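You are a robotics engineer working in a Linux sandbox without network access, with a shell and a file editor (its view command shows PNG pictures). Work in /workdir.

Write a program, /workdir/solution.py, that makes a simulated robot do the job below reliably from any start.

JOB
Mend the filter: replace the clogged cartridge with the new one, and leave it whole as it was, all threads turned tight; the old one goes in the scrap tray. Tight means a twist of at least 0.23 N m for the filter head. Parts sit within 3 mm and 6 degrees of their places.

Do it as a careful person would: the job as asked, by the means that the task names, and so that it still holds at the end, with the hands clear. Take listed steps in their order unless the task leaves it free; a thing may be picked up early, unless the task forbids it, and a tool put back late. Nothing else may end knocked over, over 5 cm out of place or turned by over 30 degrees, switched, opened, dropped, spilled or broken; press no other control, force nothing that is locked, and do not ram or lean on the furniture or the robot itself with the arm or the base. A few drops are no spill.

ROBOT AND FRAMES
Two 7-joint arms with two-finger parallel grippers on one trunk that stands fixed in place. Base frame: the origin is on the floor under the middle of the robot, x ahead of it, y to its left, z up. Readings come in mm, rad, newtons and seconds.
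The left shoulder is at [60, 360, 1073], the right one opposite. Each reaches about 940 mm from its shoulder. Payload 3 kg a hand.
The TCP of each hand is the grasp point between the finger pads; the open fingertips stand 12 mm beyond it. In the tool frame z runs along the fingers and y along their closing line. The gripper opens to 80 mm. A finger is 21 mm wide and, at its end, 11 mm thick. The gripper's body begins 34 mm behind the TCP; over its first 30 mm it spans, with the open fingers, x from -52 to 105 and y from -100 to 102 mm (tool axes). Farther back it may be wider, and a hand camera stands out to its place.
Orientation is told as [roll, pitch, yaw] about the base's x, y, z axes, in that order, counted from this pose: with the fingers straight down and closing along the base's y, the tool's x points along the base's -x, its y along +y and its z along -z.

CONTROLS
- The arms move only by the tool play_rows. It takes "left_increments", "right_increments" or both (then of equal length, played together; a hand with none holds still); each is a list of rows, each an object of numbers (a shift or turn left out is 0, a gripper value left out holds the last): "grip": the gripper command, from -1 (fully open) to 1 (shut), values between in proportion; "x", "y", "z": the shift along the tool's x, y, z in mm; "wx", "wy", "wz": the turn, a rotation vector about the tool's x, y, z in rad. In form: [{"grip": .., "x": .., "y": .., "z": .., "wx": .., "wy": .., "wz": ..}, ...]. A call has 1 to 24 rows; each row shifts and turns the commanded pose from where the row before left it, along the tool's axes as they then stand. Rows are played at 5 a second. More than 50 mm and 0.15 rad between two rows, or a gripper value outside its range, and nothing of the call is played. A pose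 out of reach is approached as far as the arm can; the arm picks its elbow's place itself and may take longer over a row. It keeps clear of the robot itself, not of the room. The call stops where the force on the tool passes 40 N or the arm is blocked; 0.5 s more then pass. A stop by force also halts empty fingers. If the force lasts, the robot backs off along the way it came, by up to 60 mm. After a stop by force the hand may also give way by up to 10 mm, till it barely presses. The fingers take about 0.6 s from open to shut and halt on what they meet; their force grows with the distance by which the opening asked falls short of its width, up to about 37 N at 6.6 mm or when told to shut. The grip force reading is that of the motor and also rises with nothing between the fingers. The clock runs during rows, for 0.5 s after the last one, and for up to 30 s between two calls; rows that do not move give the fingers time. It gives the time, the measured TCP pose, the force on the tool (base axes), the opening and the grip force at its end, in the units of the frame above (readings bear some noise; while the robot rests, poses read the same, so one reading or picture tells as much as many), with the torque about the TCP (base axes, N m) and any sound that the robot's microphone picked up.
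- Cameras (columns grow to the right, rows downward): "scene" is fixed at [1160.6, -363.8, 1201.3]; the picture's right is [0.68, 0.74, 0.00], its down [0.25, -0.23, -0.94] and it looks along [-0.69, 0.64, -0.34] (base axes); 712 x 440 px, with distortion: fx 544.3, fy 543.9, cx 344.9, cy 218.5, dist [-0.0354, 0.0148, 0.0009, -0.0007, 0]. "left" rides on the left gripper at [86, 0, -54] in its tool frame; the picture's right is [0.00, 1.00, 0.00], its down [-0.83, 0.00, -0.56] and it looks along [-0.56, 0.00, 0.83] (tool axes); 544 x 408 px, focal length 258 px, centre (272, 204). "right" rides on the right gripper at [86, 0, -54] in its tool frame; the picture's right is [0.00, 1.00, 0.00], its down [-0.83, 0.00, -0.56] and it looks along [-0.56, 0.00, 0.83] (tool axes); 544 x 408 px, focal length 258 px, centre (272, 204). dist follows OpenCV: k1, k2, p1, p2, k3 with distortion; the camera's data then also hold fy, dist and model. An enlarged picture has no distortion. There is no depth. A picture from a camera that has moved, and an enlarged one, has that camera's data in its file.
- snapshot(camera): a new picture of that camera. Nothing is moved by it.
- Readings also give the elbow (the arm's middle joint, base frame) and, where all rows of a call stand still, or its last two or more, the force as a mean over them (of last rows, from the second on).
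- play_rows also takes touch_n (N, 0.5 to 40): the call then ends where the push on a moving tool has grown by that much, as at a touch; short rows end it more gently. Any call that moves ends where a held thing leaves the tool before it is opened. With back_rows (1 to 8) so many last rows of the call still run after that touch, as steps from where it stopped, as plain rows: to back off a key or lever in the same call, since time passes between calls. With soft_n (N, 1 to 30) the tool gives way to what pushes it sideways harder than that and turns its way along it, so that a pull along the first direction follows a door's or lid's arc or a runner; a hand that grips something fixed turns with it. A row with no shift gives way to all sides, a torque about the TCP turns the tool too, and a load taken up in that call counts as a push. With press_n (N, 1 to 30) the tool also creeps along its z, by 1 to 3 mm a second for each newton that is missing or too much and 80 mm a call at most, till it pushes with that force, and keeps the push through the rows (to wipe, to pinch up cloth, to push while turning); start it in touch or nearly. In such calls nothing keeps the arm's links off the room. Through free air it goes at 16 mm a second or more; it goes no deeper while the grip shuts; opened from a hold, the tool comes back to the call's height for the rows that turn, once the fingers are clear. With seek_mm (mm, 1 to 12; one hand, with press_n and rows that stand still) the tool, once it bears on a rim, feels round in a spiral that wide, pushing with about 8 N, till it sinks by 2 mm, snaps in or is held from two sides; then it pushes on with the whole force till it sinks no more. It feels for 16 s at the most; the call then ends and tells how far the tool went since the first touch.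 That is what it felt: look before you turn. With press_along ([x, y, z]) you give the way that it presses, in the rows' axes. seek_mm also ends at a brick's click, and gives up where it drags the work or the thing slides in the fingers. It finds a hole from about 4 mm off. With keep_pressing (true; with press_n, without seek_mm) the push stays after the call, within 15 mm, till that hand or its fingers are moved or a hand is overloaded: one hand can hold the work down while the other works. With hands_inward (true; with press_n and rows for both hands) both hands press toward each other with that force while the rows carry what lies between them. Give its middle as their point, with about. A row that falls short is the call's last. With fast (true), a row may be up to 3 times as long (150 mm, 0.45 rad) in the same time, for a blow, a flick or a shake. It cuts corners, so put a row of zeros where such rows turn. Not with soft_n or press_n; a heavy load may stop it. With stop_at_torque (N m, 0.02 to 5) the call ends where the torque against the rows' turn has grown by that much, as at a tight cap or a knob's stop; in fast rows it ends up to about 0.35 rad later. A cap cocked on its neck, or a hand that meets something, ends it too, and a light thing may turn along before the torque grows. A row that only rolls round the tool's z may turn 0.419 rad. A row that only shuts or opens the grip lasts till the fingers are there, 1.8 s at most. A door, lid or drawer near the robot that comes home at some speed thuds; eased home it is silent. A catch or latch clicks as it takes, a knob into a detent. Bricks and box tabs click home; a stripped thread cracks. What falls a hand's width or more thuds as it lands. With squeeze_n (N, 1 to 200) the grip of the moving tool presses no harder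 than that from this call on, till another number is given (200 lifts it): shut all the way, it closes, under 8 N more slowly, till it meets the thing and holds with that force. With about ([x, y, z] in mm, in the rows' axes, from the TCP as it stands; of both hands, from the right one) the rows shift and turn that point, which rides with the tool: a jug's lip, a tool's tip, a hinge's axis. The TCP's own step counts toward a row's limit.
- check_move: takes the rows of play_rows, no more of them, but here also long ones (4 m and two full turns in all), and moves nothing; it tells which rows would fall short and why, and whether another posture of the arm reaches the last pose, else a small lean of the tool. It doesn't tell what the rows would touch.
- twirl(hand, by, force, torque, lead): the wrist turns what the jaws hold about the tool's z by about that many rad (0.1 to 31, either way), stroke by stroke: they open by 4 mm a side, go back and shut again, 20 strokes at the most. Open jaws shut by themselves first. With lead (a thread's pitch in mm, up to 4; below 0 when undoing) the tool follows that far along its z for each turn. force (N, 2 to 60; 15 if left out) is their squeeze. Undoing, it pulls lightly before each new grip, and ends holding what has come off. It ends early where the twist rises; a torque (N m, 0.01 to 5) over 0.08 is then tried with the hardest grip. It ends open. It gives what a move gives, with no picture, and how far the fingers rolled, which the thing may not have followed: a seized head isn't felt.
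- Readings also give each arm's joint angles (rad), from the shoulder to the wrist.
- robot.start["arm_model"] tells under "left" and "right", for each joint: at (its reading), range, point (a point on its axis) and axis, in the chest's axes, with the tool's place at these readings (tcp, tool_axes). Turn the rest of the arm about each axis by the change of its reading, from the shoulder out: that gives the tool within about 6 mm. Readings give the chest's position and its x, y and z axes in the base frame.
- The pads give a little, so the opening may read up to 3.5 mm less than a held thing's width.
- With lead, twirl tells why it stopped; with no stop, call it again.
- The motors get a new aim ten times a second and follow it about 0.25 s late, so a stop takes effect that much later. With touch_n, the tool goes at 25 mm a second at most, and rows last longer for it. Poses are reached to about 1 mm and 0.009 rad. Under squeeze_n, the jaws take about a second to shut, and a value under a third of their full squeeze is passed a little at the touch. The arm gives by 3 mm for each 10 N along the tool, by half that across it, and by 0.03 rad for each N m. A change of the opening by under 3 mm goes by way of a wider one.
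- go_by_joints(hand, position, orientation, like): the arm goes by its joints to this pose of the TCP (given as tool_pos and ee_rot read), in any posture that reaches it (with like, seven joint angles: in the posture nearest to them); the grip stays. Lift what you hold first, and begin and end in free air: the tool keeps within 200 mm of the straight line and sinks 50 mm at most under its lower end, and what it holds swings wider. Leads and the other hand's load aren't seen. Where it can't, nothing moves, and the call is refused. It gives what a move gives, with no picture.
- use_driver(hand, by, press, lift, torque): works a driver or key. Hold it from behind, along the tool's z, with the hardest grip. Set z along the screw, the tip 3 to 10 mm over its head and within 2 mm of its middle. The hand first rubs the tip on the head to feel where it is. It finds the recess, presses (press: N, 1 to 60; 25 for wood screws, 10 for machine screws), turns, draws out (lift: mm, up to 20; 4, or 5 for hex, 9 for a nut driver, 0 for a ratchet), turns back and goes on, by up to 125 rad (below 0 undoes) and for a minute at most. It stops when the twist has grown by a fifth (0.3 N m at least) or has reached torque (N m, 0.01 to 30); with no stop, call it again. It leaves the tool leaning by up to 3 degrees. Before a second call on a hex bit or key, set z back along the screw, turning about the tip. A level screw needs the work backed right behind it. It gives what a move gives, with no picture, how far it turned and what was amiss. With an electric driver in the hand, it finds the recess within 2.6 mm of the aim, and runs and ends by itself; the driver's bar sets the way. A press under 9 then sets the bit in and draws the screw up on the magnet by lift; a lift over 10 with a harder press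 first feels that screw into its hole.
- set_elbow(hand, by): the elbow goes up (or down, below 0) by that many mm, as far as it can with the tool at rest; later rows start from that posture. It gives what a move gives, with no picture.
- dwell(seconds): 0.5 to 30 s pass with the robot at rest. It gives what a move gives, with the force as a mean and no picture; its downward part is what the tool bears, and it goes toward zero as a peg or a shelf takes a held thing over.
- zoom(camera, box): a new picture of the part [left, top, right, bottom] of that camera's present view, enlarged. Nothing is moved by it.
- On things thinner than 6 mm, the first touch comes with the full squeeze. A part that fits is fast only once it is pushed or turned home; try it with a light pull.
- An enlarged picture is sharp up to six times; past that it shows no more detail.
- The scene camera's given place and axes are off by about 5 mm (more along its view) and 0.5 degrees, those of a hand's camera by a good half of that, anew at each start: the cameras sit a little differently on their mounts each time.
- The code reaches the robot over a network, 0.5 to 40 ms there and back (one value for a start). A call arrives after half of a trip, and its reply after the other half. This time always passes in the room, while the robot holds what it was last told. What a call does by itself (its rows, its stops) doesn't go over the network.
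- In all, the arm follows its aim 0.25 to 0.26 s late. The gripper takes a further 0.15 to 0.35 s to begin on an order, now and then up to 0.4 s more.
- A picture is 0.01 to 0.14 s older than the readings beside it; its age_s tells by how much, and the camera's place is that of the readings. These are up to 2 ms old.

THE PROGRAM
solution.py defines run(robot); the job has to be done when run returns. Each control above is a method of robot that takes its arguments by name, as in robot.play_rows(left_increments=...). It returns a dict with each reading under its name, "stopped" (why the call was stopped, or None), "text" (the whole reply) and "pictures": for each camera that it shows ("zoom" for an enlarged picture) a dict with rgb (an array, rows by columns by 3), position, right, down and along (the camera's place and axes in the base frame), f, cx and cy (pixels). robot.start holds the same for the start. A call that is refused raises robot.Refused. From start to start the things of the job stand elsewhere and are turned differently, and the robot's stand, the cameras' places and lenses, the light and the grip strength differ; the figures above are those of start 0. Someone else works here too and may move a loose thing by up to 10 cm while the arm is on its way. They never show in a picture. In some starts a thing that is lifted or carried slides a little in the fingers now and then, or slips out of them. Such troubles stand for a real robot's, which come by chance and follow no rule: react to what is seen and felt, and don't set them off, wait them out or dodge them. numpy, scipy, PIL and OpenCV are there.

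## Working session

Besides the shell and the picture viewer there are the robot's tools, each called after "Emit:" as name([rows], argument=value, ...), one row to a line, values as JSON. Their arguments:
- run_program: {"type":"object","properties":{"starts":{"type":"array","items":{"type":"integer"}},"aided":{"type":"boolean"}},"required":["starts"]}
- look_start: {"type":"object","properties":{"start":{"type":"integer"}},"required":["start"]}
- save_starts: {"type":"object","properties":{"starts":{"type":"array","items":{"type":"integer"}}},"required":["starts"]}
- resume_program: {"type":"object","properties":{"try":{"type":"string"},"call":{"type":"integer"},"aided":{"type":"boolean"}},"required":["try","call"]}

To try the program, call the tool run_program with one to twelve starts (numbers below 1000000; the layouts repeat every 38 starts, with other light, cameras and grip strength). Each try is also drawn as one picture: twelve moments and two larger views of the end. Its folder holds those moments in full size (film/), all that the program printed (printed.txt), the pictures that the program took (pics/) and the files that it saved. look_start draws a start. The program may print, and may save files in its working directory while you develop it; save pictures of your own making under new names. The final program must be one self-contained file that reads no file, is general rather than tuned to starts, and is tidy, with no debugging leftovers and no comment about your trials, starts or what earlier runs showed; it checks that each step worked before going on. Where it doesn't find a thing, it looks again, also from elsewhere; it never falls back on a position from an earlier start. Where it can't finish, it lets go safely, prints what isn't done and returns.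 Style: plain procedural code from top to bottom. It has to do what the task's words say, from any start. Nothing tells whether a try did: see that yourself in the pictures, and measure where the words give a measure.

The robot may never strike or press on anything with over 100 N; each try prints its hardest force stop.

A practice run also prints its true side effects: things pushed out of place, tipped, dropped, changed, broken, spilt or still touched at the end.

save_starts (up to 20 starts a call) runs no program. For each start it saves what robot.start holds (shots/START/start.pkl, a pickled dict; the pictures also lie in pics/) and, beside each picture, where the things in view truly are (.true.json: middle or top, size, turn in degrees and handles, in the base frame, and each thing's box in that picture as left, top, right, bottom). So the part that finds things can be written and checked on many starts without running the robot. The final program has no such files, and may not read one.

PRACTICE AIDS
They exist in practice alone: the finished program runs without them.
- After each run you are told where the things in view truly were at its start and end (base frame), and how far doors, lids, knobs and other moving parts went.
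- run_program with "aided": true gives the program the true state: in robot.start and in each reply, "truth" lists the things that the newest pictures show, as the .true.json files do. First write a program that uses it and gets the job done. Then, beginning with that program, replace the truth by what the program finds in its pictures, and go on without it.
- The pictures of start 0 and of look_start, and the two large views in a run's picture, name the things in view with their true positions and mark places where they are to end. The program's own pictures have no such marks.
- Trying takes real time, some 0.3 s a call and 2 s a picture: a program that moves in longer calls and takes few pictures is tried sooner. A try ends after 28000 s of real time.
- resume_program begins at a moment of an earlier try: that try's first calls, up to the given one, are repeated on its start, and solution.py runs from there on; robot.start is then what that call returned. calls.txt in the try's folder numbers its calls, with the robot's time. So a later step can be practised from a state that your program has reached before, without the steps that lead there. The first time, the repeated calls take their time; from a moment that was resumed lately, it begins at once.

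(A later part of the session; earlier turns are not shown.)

```bash
cd /workdir && cat src/plan.py
```

```text
# ---------------------------------------------------------------- planning

def hand_balls(opening):
    """The fingers with their sweep, the gripper, its camera and the wrist as points in the tool's frame."""
    half = opening / 2
    tips = block((-10.5, 10.5), (half - 11, half + 11), (-7, 12), 11)
    boxes = [((-10.5, 10.5), (half, half + 26), (-34, -12)),
             ((-30, 30), (0, 104), (-36, -36)), ((-33, 33), (0, 104), (-85, -50)), ((-52, -30), (0, 16), (-80, -46)),
             ((30, 80), (0, 0), (-95, -66)), ((-52, 52), (0, 95), (-130, -102)), ((-55, 55), (0, 50), (-260, -160))]
    camera = [93, 0, -64] + block((-13, 13), (0, 23), (-13, 13), 14) @ turn([0, 0.6, 0])
    points = np.vstack([tips, camera] + [block(*box, 26) for box in boxes])
    return np.pad(np.vstack([points, points[points[:, 1] > 0] * [1, -1, 1]]), ((0, 0), (0, 1)))


HAND = {opening: hand_balls(opening) for opening in (40, 56, 62, 80)}
PALM = HAND[80][HAND[80][:, 2] < -34]
HOLD = attitude(0, np.pi / 2 - 0.14)
BEHIND = np.array([66.0, 0, 0])
EVERY_YAW = np.arange(16) * np.pi / 8
LEANS = (0, 0.25, 0.5, 0.65, 0.79, 0.94, -0.25, -0.5, -0.79, -0.94)


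def placed(balls, p, R):
    balls = np.asarray(balls, float)
    return np.c_[p + balls[:, :3] @ R.T, balls[:, 3]]


def obstacles(st, skip):
    """The counter, as one huge ball, and all parts but these."""
    counter = [[st["edge"] + 1e6, 0, st["counter"] - 1e6, 1e6]]
    parts = [placed(BALLS[name], *st["things"][name]) for name in st["things"] if name not in skip]
    return np.vstack([counter] + parts)


def gaps(moving, fixed):
    """How far each moving ball is beside each fixed one, and how far above it."""
    radii = moving[:, 3:] + fixed[:, 3]
    return cdist(moving[:, :2], fixed[:, :2]) - radii, moving[:, 2:3] - fixed[:, 2] - radii


def room(moving, fixed):
    return np.maximum(*gaps(moving, fixed)).min()


def clearance(places, fixed):
    return (cdist(places[:, :2], fixed[:, :2]) - fixed[:, 3]).min(1)


def from_the_ends(st, places):
    return np.minimum(places[..., 1] - st["ends"][0], st["ends"][1] - places[..., 1])


def inland(st, places):
    """How far these places are from where the counter ends, in front or at a side."""
    return np.minimum(places[..., 0] - st["edge"], from_the_ends(st, places))


def standing(st, name):
    return tilt(st["things"][name][1]) < 0.35


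def contents(st, name):
    """The cartridges that stand in this part."""
    things = st["things"]
    return [other for other in ("old", "new") if name == "bowl" and name in things and other in things
            and standing(st, other) and apart(things[other][0], things["bowl"][0]) < 12]


def capped(st):
    """Whether the head sits on the bowl, not screwed tight."""
    return "head" in st["things"] and "head" not in st["held"] and st["things"]["head"][0][2] > st["counter"] + 110


def binned(st):
    if "old" not in st["things"]:
        return False
    (p, R), cartridge = st["things"]["tray"], placed(CARTRIDGE, *st["things"]["old"])
    return (abs((cartridge[:, :3] - p) @ R) < [52, 32, 80]).all()


def strain(st, hand, p, R, opening, fixed):
    """What speaks against this pose of the tool, or one like it that went wrong; infinite where it can't be taken."""
    lean = np.pi - tilt(R)
    if lean > 1.5 or abs(R[2, 1]) > 0.3:
        return np.inf
    wrist, outward = wrist_turn(st, hand, p, R), R[:, 2] @ level(azimuth(p - shoulder(st, hand)))
    if abs(wrist) > (WRIST_RANGE if lean < 0.95 else 2) or outward > apart(p, shoulder(st, hand)) / 1000:
        return np.inf
    low_wrist = p - 207 * R[:, 2]
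    if lean > 0.95 and inland(st, low_wrist) > 50 and apart(st["bare"], low_wrist).min() > 10:
        return np.inf
    far = max(stretch(st, hand, p + z * UP, R) for z in (0, 70))
    gap = room(placed(HAND[opening], p, R), fixed) if far < FULL_REACH else 0
    if gap < 3:
        return np.inf
    balked = sum(max(0, np.trace(axes.T @ R) - 2.4) for place, axes in st["balked"] if apart(place, p) < 30)
    return (130 * balked + 3 * max(0, 16 - gap) + 25 * lean + 10 * (1 - outward) + 0.3 * max(0, far - 675)
            + 10 * max(0, far - REACH) + 2 * abs(wrist - 0.78 * SIDE[hand]) + 15 * max(0, abs(wrist) - 2))


def clears_palm(name, q, Q):
    """Whether the gripper's body stays off the part, with the tool at this pose in the part's frame."""
    palm, balls = placed(PALM, q, Q), np.array(BALLS[name])
    return (np.maximum(cdist(palm[:, :2], balls[:, :2]), abs(palm[:, 2:3] - balls[:, 2])) > balls[:, 3] + 2).all()


def ways_to_take(name, R):
    """The ways to take a part with these axes.

    Each is a cost, the tool's place from the part's middle, its axes, the opening to come with and the width held.
    """
    if tilt(R) > 0.35:
        places, opening, width = FALLEN[name]
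        holds = [(3 * k, z * R[:, 2] + 4 * UP, opening, width) for k, z in enumerate(places)]
        if name == "head" and abs(R[2, 0]) < 0.12:
            holds.append((0, 4 * R[:, 2] + 5 * UP, 80, 68))
        if name == "head" and abs(R[2, 0]) > 0.9:
            holds.append((0, 9 * R[:, 2], 40, 24))
        ways = [(cost, q, attitude(yaw, lean), opening, width) for cost, q, opening, width in holds
                for yaw in azimuth(R[:, 2]) + np.array([0, np.pi]) for lean in LEANS]
        return [way for way in ways if clears_palm(name, R.T @ way[1], R.T @ way[2])]
    if name in ("filter", "head"):
        yaws = azimuth(R[:, 0]) + np.arange(4) * np.pi / 2
        holds = [(0, 2.3, yaw, 40, 24) for yaw in yaws[::2]] + [(25, 2, yaw, 80, 68) for yaw in yaws[1::2]]
    else:
        holds = [(0, 36, yaw, 80, 53) if name == "bowl" else (0, 39, yaw, 62, 41.5) for yaw in EVERY_YAW]
    return [(cost, z * UP, attitude(yaw, lean), opening, width)
            for cost, z, yaw, opening, width in holds for lean in (LEANS[:1] if name == "bowl" else LEANS)]


def best_goal(st, hand, tool, part, opening, goals, fixed):
    """The cheapest goal for a part that the tool holds so: its cost and the tool's pose there."""
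    best = np.inf, None, None
    for cost, p, R in goals:
        if cost < best[0]:
            spin = R @ part[1].T
            q, Q = p + spin @ (tool[0] - part[0]), spin @ tool[1]
            cost += strain(st, hand, q, Q, opening, fixed)
            cost += 0.02 * apart(q, tool[0]) + 3 * abs(3 - np.trace(spin)) ** 0.5
            best = min(best, (cost, q, Q), key=lambda option: option[0])
    return best


def reachable(st, hand, poses):
    """Ask the arm whether it can come down to each of these poses in turn."""
    course, high = [pose(st, hand)], st["counter"] + 150
    for p, R in poses:
        course += path(st, hand, course[-1], [at(p, max(high, p[2]))], R, 1000, 1.0)[1:] + [(p, R)]
    return "every row is in reach" in st["robot"].check_move(**{hand + "_increments": rows_along(course)})["text"]


def choose_way(st, name, goals, base):
    """The hand and the way to take the part that suit both where it is and one of the goals; or None."""
    p, R = st["things"][name]
    load = [name, *contents(st, name)]
    ends = [R, R @ turn([np.pi, 0, 0])] if name in ("old", "new") and not standing(st, name) else [R]
    here = obstacles(st, load + (["bowl"] if name in contents(st, "bowl") else []))
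    there = obstacles(st, load + base)
    options = []
    for hand, R in product(st["calibrated"] if standing(st, name) else SIDE, ends):
        for cost, q, Q, opening, width in ways_to_take(name, R):
            tool = p + q, Q
            cost += strain(st, hand, *tool, opening, here) + 5 * (hand != st["out"])
            if cost < np.inf:
                more, *end = best_goal(st, hand, tool, (p, R), opening, goals, there)
                options.append((cost + more, hand, R, (q, Q, opening, width), [tool, end]))
    for cost, hand, R, way, poses in sorted(options, key=lambda option: option[0])[:8]:
        if cost < np.inf:
            use(st, hand)
            if reachable(st, hand, poses):
                st["things"][name] = p, R
                return way
    return None


def route(st, p, R):
    """Poses that carry the held part low over the counter, round or over the rest, to above this pose.

    Near the edge, a part that is high up moves straight in or out, so that it could only fall inward.
    """
    hand, start = st["out"], pose(st, st["out"])
    moving = np.vstack([HAND[st["opening"]]] + [placed(BALLS[name], *st["held"][name]) for name in st["held"]])
    fixed = obstacles(st, st["held"])
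    margin = 25 if set(st["held"]) <= {"old", "new"} else 15
    detours = st["bare"][(inland(st, st["bare"]) > 45) & (st["bare"][:, 0] < st["edge"] + 260)][::17]
    detours = detours[apart(detours, start[0]) + apart(detours, p) < apart(start[0], p) + 220]
    ways = [[]] + [[detour] for detour in detours]
    courses = [[([*way, p], R)] for way in ways]
    inward = list(product(ways, (BEHIND, BEHIND + [-15, 45 * SIDE[hand], 0])))
    if "bowl" in st["things"] and apart(st["things"]["bowl"][0], start[0]) < 20:
        courses += [[([start[0] + step], start[1]), ([*way, p], R)] for way, step in inward]
    elif "bowl" in st["things"] and apart(st["things"]["bowl"][0], p) < 20:
        courses += [[([*way, p + step], R), ([p], R)] for way, step in inward]
    options = []
    for course in courses:
        poses = [(at(start[0], p[2]), start[1])]
        for corners, Q in course:
            poses += path(st, hand, poses[-1], [at(corner, p[2]) for corner in corners], Q, 14)[1:]
        places = np.array([q for q, _ in poses])
        unknown = cdist(places[:, :2], st["bare"][:, :2]).min(1) > 25
        lifts, lowest = [], []
        for (q, Q), doubt in zip(poses, unknown):
            beside, above = gaps(placed(moving, q, Q), fixed)
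            lowest.append(15 - above[:, 0].min())
            above[:, 0] += margin - 17 - 50 * doubt
            lifts.append((margin - above[beside < 14]).max())
        lifts = maximum_filter1d(lifts, 3)
        poses = [(q + lift * UP, Q) for (q, Q), lift in zip(poses, lifts)]
        along_edge = abs(np.gradient(places[:, 1])) / 7 * (places[:, 0] < st["edge"] + 110)
        cost = np.sum(10 + (lifts - lowest) * (1 + along_edge) + np.maximum(0, 60 - inland(st, places)))
        far = np.array([stretch(st, hand, *tool) for tool in poses])
        cost += np.sum(5 * np.maximum(0, far - REACH) + 300 * np.maximum(0, far - FULL_REACH))
        options.append((cost + 0.5 * apart(places[1:], places[:-1]).sum(), poses))
    return min(options, key=lambda option: option[0])[1]


def turners(st, p):
    """The hands that can turn the head at p while the other holds the bowl, each with a cost."""
    if not 39 < p[0] - st["edge"] < 55:
        return []
    fixed = obstacles(st, ["filter", "head", "bowl", *contents(st, "bowl")])[1:]
    gap = min(room(placed(HAND[80], at(p, st["counter"] + 44), HOLD), fixed),
              room(placed(BALLS["filter"], at(p, st["counter"] + STANDS["filter"]), upright(0)), fixed))
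    far = {hand: stretch(st, hand, at(p, st["counter"] + 180), attitude(0)) for hand in SIDE}
    behind = room(placed(HEAD, at(p + BEHIND, st["counter"] + STANDS["head"]), upright(0)), fixed)
    cost = 3 * max(0, 30 - gap) + 0.5 * max(0, 20 - behind) + 2 * max(0, max(far.values()) - 680)
    cost += 0.4 * max(0, 300 - from_the_ends(st, p))
    return sorted((cost + 0.15 * abs(p[1] - 40 * SIDE[hand]), hand)
                  for hand in SIDE if gap > 4 and far[hand] < REACH + 4 and -205 < p[1] * SIDE[hand] < 105)


# Goals for a part are lists of a cost, a place and axes.

def at_the_edge(st, name):
    places = [np.array([st["edge"] + 47, y, st["counter"] + STANDS[name]]) for y in range(-190, 191, 10)]
    places = [(turners(st, p)[0][0] + 0.1 * apart(p, st["things"][name][0]), p) for p in places
              if turners(st, p) and apart(st["bare"], p).min() < 10]
    yaw = azimuth(st["things"][name][1][:, 0])
    return [(cost, p, upright(yaw + more)) for cost, p in sorted(places, key=lambda place: place[0])[:8]
            for more in EVERY_YAW[::2]]


def open_places(st, name):
    """A few bare places near the part, clear of the other things and of their ways, each with a cost."""
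    things, load = st["things"], [name, *contents(st, name)]
    spots = st["bare"][(inland(st, st["bare"]) > 55) & (st["bare"][:, 0] < st["edge"] + 240)]
    fixed = obstacles(st, load)[1:]
    gap = clearance(spots, fixed)
    cost = 0.15 * apart(spots, things[name][0]) + np.maximum(0, (60 if standing(st, name) else 130) - gap)
    cost += 0.3 * np.maximum(0, 90 - inland(st, spots)) + 0.2 * np.maximum(0, 220 - from_the_ends(st, spots))
    hands = [st["out"]] if st["held"] else SIDE
    far = np.min([[stretch(st, hand, spot + 90 * UP, attitude(0)) for spot in spots] for hand in hands], 0)
    cost += 0.5 * np.maximum(0, far - 670) + 2 * np.maximum(0, far - REACH)
    for other in things:
        if other not in load:
            cost += np.maximum(0, (105 if standing(st, other) else 200) - apart(spots, things[other][0]))
    if name == "head":
        behind = things["bowl"][0] + BEHIND
        ways = np.vstack([np.linspace(behind, things[end][0], 30) for end in ("tray", "new", "bowl")])
        cost += 0.6 * np.maximum(0, 66 - cdist(spots[:, :2], ways[:, :2]).min(1))
        cost += 4 * np.maximum(0, 128 - apart(spots, things["tray"][0]))
        cost += 0.5 * sum(np.maximum(0, 32 - clearance(between, fixed)) for between in np.linspace(behind, spots, 8))
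    cost[gap < 40] = np.inf
    places = []
    while cost.min() < np.inf and len(places) < (8 if standing(st, name) else 32):
        places.append((cost.min(), spots[cost.argmin()]))
        cost[apart(spots, places[-1][1]) < 55] = np.inf
    return places


def out_of_the_way(st, name):
    """Standing on an open place. A fallen head may be let go a little tilted, to settle by itself."""
    R = st["things"]["bowl" if name == "head" else name][1]
    rests = [(4 * abs(wrap(yaw)) * (name == "head"), STANDS[name], upright(azimuth(R[:, 0]) + yaw))
             for yaw in EVERY_YAW]
    if name == "head" and not standing(st, name):
        rests += [(80 * left, 62, upright(yaw) @ righted(st["things"][name][1], left))
                  for left in (0.3, 0.45) for yaw in EVERY_YAW]
    return [(cost + more, spot + height * UP, axes)
            for cost, spot in open_places(st, name) for more, height, axes in rests]


def laid_ready(st, name):
    """Lying on an open place with its foot away from the robot, so that a hand can stand it up from there."""
    R = st["things"][name][1]
    axes = upright(-azimuth(-R[:, 2])) @ (R if name == "head" else righted(R, np.pi / 2))
    height = max(radius - z for *_, z, radius in placed(BALLS[name], 0, axes))
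    return [(cost, spot + height * UP, upright(azimuth(spot - shoulder(st, nearest_hand(st, spot, SIDE))) + yaw) @ axes)
            for cost, spot in open_places(st, name) for yaw in (0, -0.4, 0.4, -0.8, 0.8)]


def in_the_tray(st, name):
    (p, R), floor = st["things"]["tray"], st["counter"] + TRAY_FLOOR
    if standing(st, name):
        return [(abs(x) / 3, at(p + x * R[:, 0], floor + STANDS[name]), upright(yaw))
                for x in (0, -30, 30) for yaw in EVERY_YAW]
    axes = righted(st["things"][name][1], np.pi / 2)
    return [(0, at(p, floor + 21), upright(azimuth(R[:, 0]) - azimuth(axes[:, 2]) + flip) @ axes @ turn([end, 0, 0]))
            for flip, end in product((0, np.pi), repeat=2)]


def in_the_bowl(st, name):
    p = at(st["things"]["bowl"][0], st["counter"] + BOWL_FLOOR + STANDS[name])
    return [(0, p, upright(yaw)) for yaw in EVERY_YAW]


def on_the_bowl(st, name):
    p, R = st["things"]["bowl"]
    return [(0, at(p, st["counter"] + STANDS["filter"] + THREAD_DEPTH), upright(azimuth(R[:, 0]) - THREAD_SHORTFALL))]


def back_home(st, name):
    """Where the filter stood, or the nearest place to that with room for it."""
    p, R = st["home"]
    fixed = obstacles(st, [name])[1:]
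    places = [p] + sorted(st["bare"][inland(st, st["bare"]) > 40], key=lambda place: apart(place, p))
    return [(0, next(at(q, p[2]) for q in places if room(placed(BALLS[name], at(q, p[2]), R), fixed) > 2), R)]
```

```bash
cd /workdir && cat src/work.py
```

```text
# ---------------------------------------------------------------- taking and putting

def note_hold(st, parts):
    """Remember how these parts sit in the hand."""
    p, R = pose(st, st["out"])
    st["held"] = {name: (R.T @ (q - p), R.T @ Q) for name, (q, Q) in parts.items()}
    st["things"].update(parts)


def seize(st, name, p, R, opening, width):
    """Come down on the part with the tool at this pose, and shut the fingers on it."""
    hand = st["out"]
    if pose(st, hand)[0][2] > p[2] + 40:
        jaws(st, hand, opening)
        move(st, hand, p + 40 * UP, R, 15)
        if move(st, hand, p + 10 * UP, R, 5, touch_n=6):
            raise Trouble(f"the hand met something over the {TITLES[name]}")
    settle(st, hand, p + 10 * UP, R)
    # Astride the pipe, the fingertips find the top of the head.
    astride = opening == 40 and standing(st, name)
    touched = move(st, hand, p - 9 * astride * UP, R, 2, touch_n=4)
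    if touched != astride and abs(pose(st, hand)[0][2] - p[2]) > 3:
        raise Trouble(f"the {TITLES[name]} isn't felt where it was seen")
    jaws(st, hand, 0)
    if abs(st["now"][hand + "_opening"] - width) > 4:
        raise Trouble(f"the fingers missed the {TITLES[name]}")
    (here, axes), (q, Q) = pose(st, hand), st["things"][name]
    shift = axes[:, 1] * ((here - q) @ axes[:, 1]) + astride * (here[2] - p[2]) * UP
    if name in ("filter", "head") or not standing(st, name):
        Q = upright(wrap(heading(axes) - azimuth(Q[:, 0 if standing(st, name) else 2]), np.pi / 2)) @ Q
    parts = {other: (st["things"][other][0] + shift, st["things"][other][1]) for other in contents(st, name)}
    st.update(opening=opening, width=width)
    note_hold(st, {name: (q + shift, Q), **parts})


def release(st, by):
    st["held"] = {}
    jaws(st, st["out"], st["opening"])
    p, R = pose(st, st["out"])
    back = UP - R[:, 2]
    move(st, st["out"], p + by * back / back[2], R, 15)


def hover(st, name, q, Q):
    """Look at the part from above the place where it is to be taken. True if it hadn't moved."""
    p, R = st["things"][name]
    fly(st, st["out"], at(p + q - 30 * Q[:, 2], max(st["counter"] + 130, (p + q)[2] + 68)), Q)
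    view = close_look(st, name)
    before = obstacles(st, [name])
    notice_moves(st, [view, picture(st, "scene")], [other for other in in_sight(st) if other != name])
    return (apart(st["things"][name][0], p) < 10 and abs(st["things"][name][0][2] - p[2]) < 12
            and np.trace(R.T @ st["things"][name][1]) > 2.9 and np.array_equal(before, obstacles(st, [name])))


def seen_in_hand(st, view, name):
    """The held part's pose in the tool's frame as this view shows it, and whether it shows it well."""
    (p, R), (q, Q) = pose(st, st["out"]), st["things"][name]
    look = "pipe" if name in ("filter", "head") else name
    # A cartridge may have slid right down to the fingertips.
    fits = {drop: fit(st, [view], look, q - drop * UP, Q, [3, 3, 4, 0.1, 0.1, 0.05])
            for drop in ((0, 15) if name in ("old", "new") else (0,))}
    q, Q, share = fits[max(fits, key=lambda drop: fits[drop][2] - drop / 100)]
    return R.T @ (q - p), R.T @ Q, share > 0.45


def follow_slide(st, name, before, after):
    """Allow for how far the part has slid in the fingers between two looks. True if it has."""
    q, Q = st["held"][name]
    spin = after[1] @ before[1].T
    slid = after[0] + spin @ (q - before[0]), spin @ Q
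    by = np.linalg.norm(placed(BALLS[name], *slid) - placed(BALLS[name], q, Q), axis=1).max()
    if after[2] and np.linalg.norm(after[0] - q) > 14:
        slid = after[:2]
    elif not (before[2] and after[2] and by > 2.5):
        return False
    st["held"][name] = slid
    st["things"].update(in_hand(st))
    return True


def carry(st, p, R):
    hand = st["out"]
    poses = [pose(st, hand)]
    for number, (q, Q) in enumerate(route(st, p, R)):
        poses += path(st, hand, poses[-1], [q], Q, 15 if number else 10)[1:]
        if number == 0:
            poses += poses[-1:]
    play(st, hand, rows_along(poses) + STILL)


def put(st, name, where, base):
    """Carry the held part to one of the goals that where gives, and set it down there by touch."""
    hand, goals = st["out"], where(st, name)
    before = seen_in_hand(st, picture(st, hand), name)
    for arrived in range(5):
        cost, p, R = best_goal(st, hand, pose(st, hand), st["things"][name], st["opening"], goals,
                               obstacles(st, [*st["held"], *base]))
        if cost == np.inf:
            raise Trouble(f"the {TITLES[name]} can't be put down from this hold")
        if arrived and apart(p, pose(st, hand)[0]) < 12 and np.trace(R.T @ pose(st, hand)[1]) > 2.95:
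            break
        carry(st, p, R)
        view = picture(st, hand)
        after = seen_in_hand(st, view, name)
        if follow_slide(st, name, before, after):
            before = after
        if base:
            follow_base(st, view, base[0])
            goals = where(st, name)
    else:
        raise Trouble(f"the place for the {TITLES[name]} keeps changing")
    height = pose(st, hand)[0][2]
    nudges = [np.zeros(3)] + [3 * level(k * np.pi / 3) for k in range(6) if "bowl" in base]
    for nudge in nudges:
        settle(st, hand, at(p + nudge, height), R)
        if not move(st, hand, p + nudge - 10 * UP, R, 3, touch_n=4):
            raise Trouble(f"nothing bears the {TITLES[name]}")
        if pose(st, hand)[0][2] < p[2] + (24 if name in ("old", "new") else 13):
            break
        height = pose(st, hand)[0][2] + 6
        rise(st, hand, 6)
    else:
        raise Trouble(f"something is in the way of the {TITLES[name]}")
    release(st, 65)
    jaws(st, hand, 80)
    view = picture(st, hand)
    if not locate(st, [view], name):
        raise Trouble(f"the {TITLES[name]} isn't where it was put")
    if name in ("old", "new") and "bowl" in base:
        follow_base(st, view, "bowl")


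def follow_base(st, view, base):
    """Look again at the bowl or the tray; what stands in the bowl goes with it."""
    inside, before = set(contents(st, base)) - set(st["held"]), st["things"][base][0]
    if not locate(st, [view], base) and not sighting(st, [picture(st, "scene")], base, 0):
        raise Trouble(f"the {TITLES[base]} isn't where it was")
    if apart(st["things"][base][0], before) > 8:
        for name in inside:
            st["things"][name] = at(st["things"][base][0], st["things"][name][0][2]), st["things"][name][1]


def plan_shift(st, name, where, base, cleared):
    """The part to move next, the way to take it, where to put it and what lies under it there.

    That is this part to its goal if it can be done, else to a halt, else a neighbour out of its way.
    """
    things = st["things"]
    moves = [(name, where, list(base))] if standing(st, name) or where is in_the_tray else []
    moves += [(name, out_of_the_way, [])] * (where is not out_of_the_way or not moves)
    moves += [(name, laid_ready, [])] * (not standing(st, name))
    distance = {other: apart(things[other][0], things[name][0]) for other in in_sight(st)
                if other not in ["tray", *cleared, *contents(st, "bowl")] and standing(st, other)}
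    moves += [(other, out_of_the_way, []) for other in sorted(distance, key=distance.get) if 15 < distance[other] < 180]
    for part, goal, under in moves:
        way = choose_way(st, part, goal(st, part), under)
        if way:
            return part, way, goal, under
    raise Trouble(f"there is no way to take the {TITLES[name]}")


def shift(st, name, where, base=()):
    """Take a part and put it at one of the goals that where gives, or do what brings that nearer."""
    cleared = []
    for _ in range(6):
        part, (q, Q, opening, width), goal, under = plan_shift(st, name, where, base, cleared)
        planned = st["things"][part][1]
        if hover(st, part, q, Q):
            p, R = st["things"][part]
            if part == "filter" and not st["home"]:
                st["home"] = p, R
            spin = upright(Rotation.from_matrix(R @ planned.T).as_rotvec()[2])
            seize(st, part, p + spin @ q, spin @ Q, opening, width)
            st["missed"] = []
            put(st, part, goal, under)
            if part == name:
                return
            cleared.append(part)
    raise Trouble(f"the {TITLES[name]} keeps moving")


# ---------------------------------------------------------------- the thread

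def take_pipe(st, name, middle, yaw):
    """Take the head by its pipe, right over the bowl's middle, with the tool at this yaw."""
    seize(st, name, at(middle, st["things"][name][0][2] + 2.3), attitude(yaw), 40, 24)


def clamp(st, name):
    """One hand holds the bowl from the front, the other the head's pipe from above."""
    things, counter = st["things"], st["counter"]
    p, R = things[name]
    turner = turners(st, p)[0][1]
    holder = OTHER[turner]
    park(st)
    swing_to(st, holder, [410, 80 * SIDE[holder], counter + 120], HOLD, ELBOW_IN)
    st.update(holder=holder, out=turner)
    over = at(p - 60 * level(azimuth(p - shoulder(st, turner))), counter + 290)
    swing_to(st, turner, over, attitude(easy_yaw(st, turner, p)), ELBOW_OUT)
    move(st, holder, at(p - [100, 0, 0], counter + 70), HOLD)
    yaw = easy_yaw(st, turner, p) + wrap(azimuth(R[:, 0]) - easy_yaw(st, turner, p), np.pi)
    if not hover(st, name, np.zeros(3), attitude(yaw)):
        raise Trouble("something was moved")
    p = things[name][0]
    grasp = np.array([min(p[0] - 3, st["edge"] + 48), p[1], counter + 44])
    settle(st, holder, grasp - [57, 0, 0], HOLD, 30)
    if move(st, holder, grasp, HOLD, 5, touch_n=8):
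        raise Trouble("the holding hand met something")
    settle(st, holder, grasp, HOLD)
    jaws(st, holder, 0)
    if abs(st["now"][holder + "_opening"] - 55) > 3:
        raise Trouble("the holding hand missed the bowl")
    close_look(st, name)
    p, R = things[name]
    middle = np.array([p[0], pose(st, holder)[0][1], counter + STANDS["bowl"]])
    take_pipe(st, name, middle, yaw + wrap(azimuth(R[:, 0]) - yaw, np.pi))
    if name == "filter":
        p, R = things.pop("filter")
        things.update(head=(p, R), bowl=(p, R), old=(at(middle, counter + BOWL_FLOOR + STANDS["old"]), R))
        st.update(home=st["home"] or (p, R), held={"head": st["held"]["filter"]})
    things["bowl"] = middle, things["bowl"][1]


def unclamp(st):
    """The holding hand opens and draws back from the counter."""
    holder = st["holder"]
    jaws(st, holder, 80)
    p, R = pose(st, holder)
    if p[0] > st["edge"] - 30:
        move(st, holder, at([st["edge"] - 30, p[1]], p[2]), R, 15)
        move(st, holder, at([st["edge"] - 55, p[1]], st["counter"] + 74), R)
    move(st, holder, np.array([410, 80 * SIDE[holder], st["counter"] + 120]), HOLD)


def regrip(st):
    """Take the pipe anew, half a turn of the wrist toward the middle of its range."""
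    release(st, 32)
    twist(st, -np.pi * np.sign(wrist(st)), 0.4)
    yaw, pipe = heading(pose(st, st["out"])[1]), azimuth(st["things"]["head"][1][:, 0])
    take_pipe(st, "head", st["things"]["bowl"][0], yaw + wrap(pipe - yaw, np.pi))


def twist(st, angle, step, pitch=0, **options):
    """Roll the tool, the undoing way for an angle above 0."""
    count = int(abs(angle) / step) + 1
    row = {"wz": float(-angle / count), "z": float(-angle / count * pitch / 2 / np.pi)}
    return play(st, st["out"], [row] * count + STILL, **options)


def torque(st):
    """The twist between the two hands."""
    return (st["now"][st["out"] + "_moment"][2] - st["now"][st["holder"] + "_moment"][2]) / 2


def head_turned(st):
    """How far the head stands turned against the bowl from how it was."""
    return wrap(azimuth(st["things"]["head"][1][:, 0]) - azimuth(st["things"]["bowl"][1][:, 0]))


def thread_left(st):
    """How far the head is over its tight place."""
    return st["things"]["head"][0][2] - st["counter"] - STANDS["filter"]


def comes_off(st):
    """Whether the head follows a light pull. If it stays and its pipe slides in the fingers, take it anew."""
    hand, head = st["out"], st["things"]["head"]
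    p, R = pose(st, hand)
    if not move(st, hand, p + 15 * UP, R, 1.5, touch_n=7):
        return True
    if pose(st, hand)[0][2] < p[2] + 6:
        move(st, hand, p, R, 3)
    else:
        release(st, 25)
        st["things"]["head"] = head
        take_pipe(st, "head", st["things"]["bowl"][0], heading(R))
    return False


def undo_thread(st):
    """Turn the head back, stroke by stroke, until it comes off."""
    for _ in range(13):
        if thread_left(st) > THREAD_DEPTH - 2 and comes_off(st):
            return
        if wrist(st) > 0.7:
            regrip(st)
        twist(st, np.pi / 2 - wrist(st), 0.14, THREAD_PITCH)
    raise Trouble("the head doesn't come off")


def set_head_straight(st):
    """Turn the lifted head to stand on the bowl as it did, and lower it."""
    twist(st, wrap(wrist(st) - THREAD_SHORTFALL - head_turned(st)) - wrist(st), 0.14)
    p, R = pose(st, st["out"])
    move(st, st["out"], p - 25 * UP, R, 2, touch_n=4)


def nip_up(st):
    """Turn on in small steps for as long as the thread resists. True once it is tight.

    A tight head is turned a little further if that brings it to stand as it did.
    """
    torques = [0]
    while len(torques) < 5 or max(torques[-4:]) > 0.07 and len(torques) < 30:
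        twist(st, -0.025, 0.02)
        torques.append(torque(st))
        if np.mean(torques[-2:]) > (TIGHTEST if head_turned(st) > 0 else TIGHT):
            return True
    return False


def tighten_thread(st):
    """Seat the head and turn it down until it is tight. True if it went all the way."""
    play(st, st["out"], STILL, press_n=6, seek_mm=5)
    for _ in range(22):
        if wrist(st) < -1.3:
            regrip(st)
        stopped = twist(st, max(-1.6, -1.6 - wrist(st)), 0.075, press_n=4, stop_at_torque=0.17)
        if (stopped or torque(st) > 0.1) and nip_up(st):
            return thread_left(st) < 3.5
    raise Trouble("the head doesn't get tight")


def unscrew(st, name):
    clamp(st, name)
    undo_thread(st)
    unclamp(st)
    put(st, "head", out_of_the_way, [])


def screw_on(st):
    clamp(st, "head")
    for attempt in range(3):
        if attempt or abs(head_turned(st) + THREAD_SHORTFALL) > 0.11:
            undo_thread(st)
            set_head_straight(st)
        if tighten_thread(st) and (abs(head_turned(st)) < 0.09 or attempt):
            break
    else:
        raise Trouble("the head binds before it is down")
    release(st, 65)
    jaws(st, st["out"], 80)
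    things = st["things"]
    things["filter"] = at(things.pop("bowl")[0], st["counter"] + STANDS["filter"]), things.pop("head")[1]
    del things["new"]
    unclamp(st)


# ---------------------------------------------------------------- the job

def at_home(st):
    (p, R), (_, q, Q) = st["things"]["filter"], back_home(st, "filter")[0]
    return apart(p, q) < 2 + st["homings"] and np.trace(R.T @ Q) > 1 + 2 * np.cos(0.05 + 0.02 * st["homings"])


def advance(st):
    """Do the next step of the job. False when none is left."""
    things = st["things"]
    whole, mended = "filter" in things, "new" not in things
    fallen = [name for name in things if name != "old" and not standing(st, name)]
    if fallen:
        shift(st, fallen[0], out_of_the_way)
    elif whole and not mended:
        if not turners(st, things["filter"][0]):
            shift(st, "filter", at_the_edge)
        elif len(st["calibrated"]) < 2:
            calibrate(st, OTHER[st["calibrated"][0]])
        else:
            unscrew(st, "filter")
    elif capped(st):
        if not turners(st, things["head"][0]):
            shift(st, "head", out_of_the_way)
        elif "new" in contents(st, "bowl"):
            screw_on(st)
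        else:
            unscrew(st, "head")
    elif "old" in things and not binned(st):
        shift(st, "old", in_the_tray, ["tray"])
    elif not whole:
        if not turners(st, things["bowl"][0]):
            shift(st, "bowl", at_the_edge)
        elif "new" not in contents(st, "bowl"):
            shift(st, "new", in_the_bowl, ["bowl"])
        else:
            shift(st, "head", on_the_bowl, ["bowl", "new"])
    elif not at_home(st):
        st["homings"] += 1
        shift(st, "filter", back_home)
    else:
        return False
    return True


def let_go(st):
    """Put down whatever is held, and take the hands off everything."""
    hand = st["out"]
    if st["held"] and not st["holder"]:
        try:
            put(st, next(iter(st["held"])), out_of_the_way, [])
        except (Trouble, st["robot"].Refused):
            if st["held"]:
                p, R = pose(st, hand)
                move(st, hand, at(p, st["counter"] + 12), R, 3, touch_n=4)
    elif st["held"]:
        p, R = pose(st, hand)
        move(st, hand, at(p, st["counter"] + 12), R, 3, touch_n=4)
    st["held"] = {}
    if hand:
        jaws(st, hand, st["now"][hand + "_opening"] + 18)
        rise(st, hand, max(0, st["counter"] + TRAVEL_HEIGHT - pose(st, hand)[0][2]))
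        jaws(st, hand, 80)
    if st["holder"]:
        unclamp(st)


def look_over(st):
    """Find every part anew. If the clogged cartridge is gone, the filter can still be mended."""
    for name in sorted(st["things"], key=lambda name: name != "head"):
        try:
            if name in in_sight(st):
                find(st, name)
        except Lost:
            if name != "old":
                raise
            del st["things"]["old"]


def left_undone(st):
    things = st["things"]
    if st["bare"] is None or "filter" in things and "new" in things:
        return ["the cartridge is not replaced"]
    checks = {"the clogged cartridge is not in the scrap tray": binned(st),
              "the filter is not screwed shut on the new cartridge": "filter" in things,
              "the filter is not back in its place": "filter" in things and at_home(st)}
    return [text for text, done in checks.items() if not done]


def run(robot):
    st = dict(robot=robot, now=robot.start, mount={camera: np.zeros(6) for camera in ("scene", *SIDE)}, calibrated=[],
              counter=None, edge=None, ends=None, bare=None, views=[], things={}, home=None, homings=0,
              out=None, holder=None, held={}, opening=80, width=0, balked=[], missed=[], followed=[])
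    troubles = 0
    for _ in range(60):
        try:
            if troubles:
                let_go(st)
            if st["bare"] is None:
                survey(st)
            elif troubles:
                look_over(st)
            if not advance(st):
                look_over(st)
                if not advance(st):
                    break
            troubles, st["balked"] = 0, []
        except (Trouble, robot.Refused) as trouble:
            print("Trouble:", trouble)
            if st["out"] and not isinstance(trouble, Slip):
                st["balked"].append(pose(st, st["out"]))
            troubles += 1
            if troubles > 7:
                break
    for text in left_undone(st):
        print("Not done:", text)
    try:
        if troubles:
            let_go(st)
        park(st)
    except (Trouble, robot.Refused) as trouble:
        print("The hands are not parked:", trouble)
```

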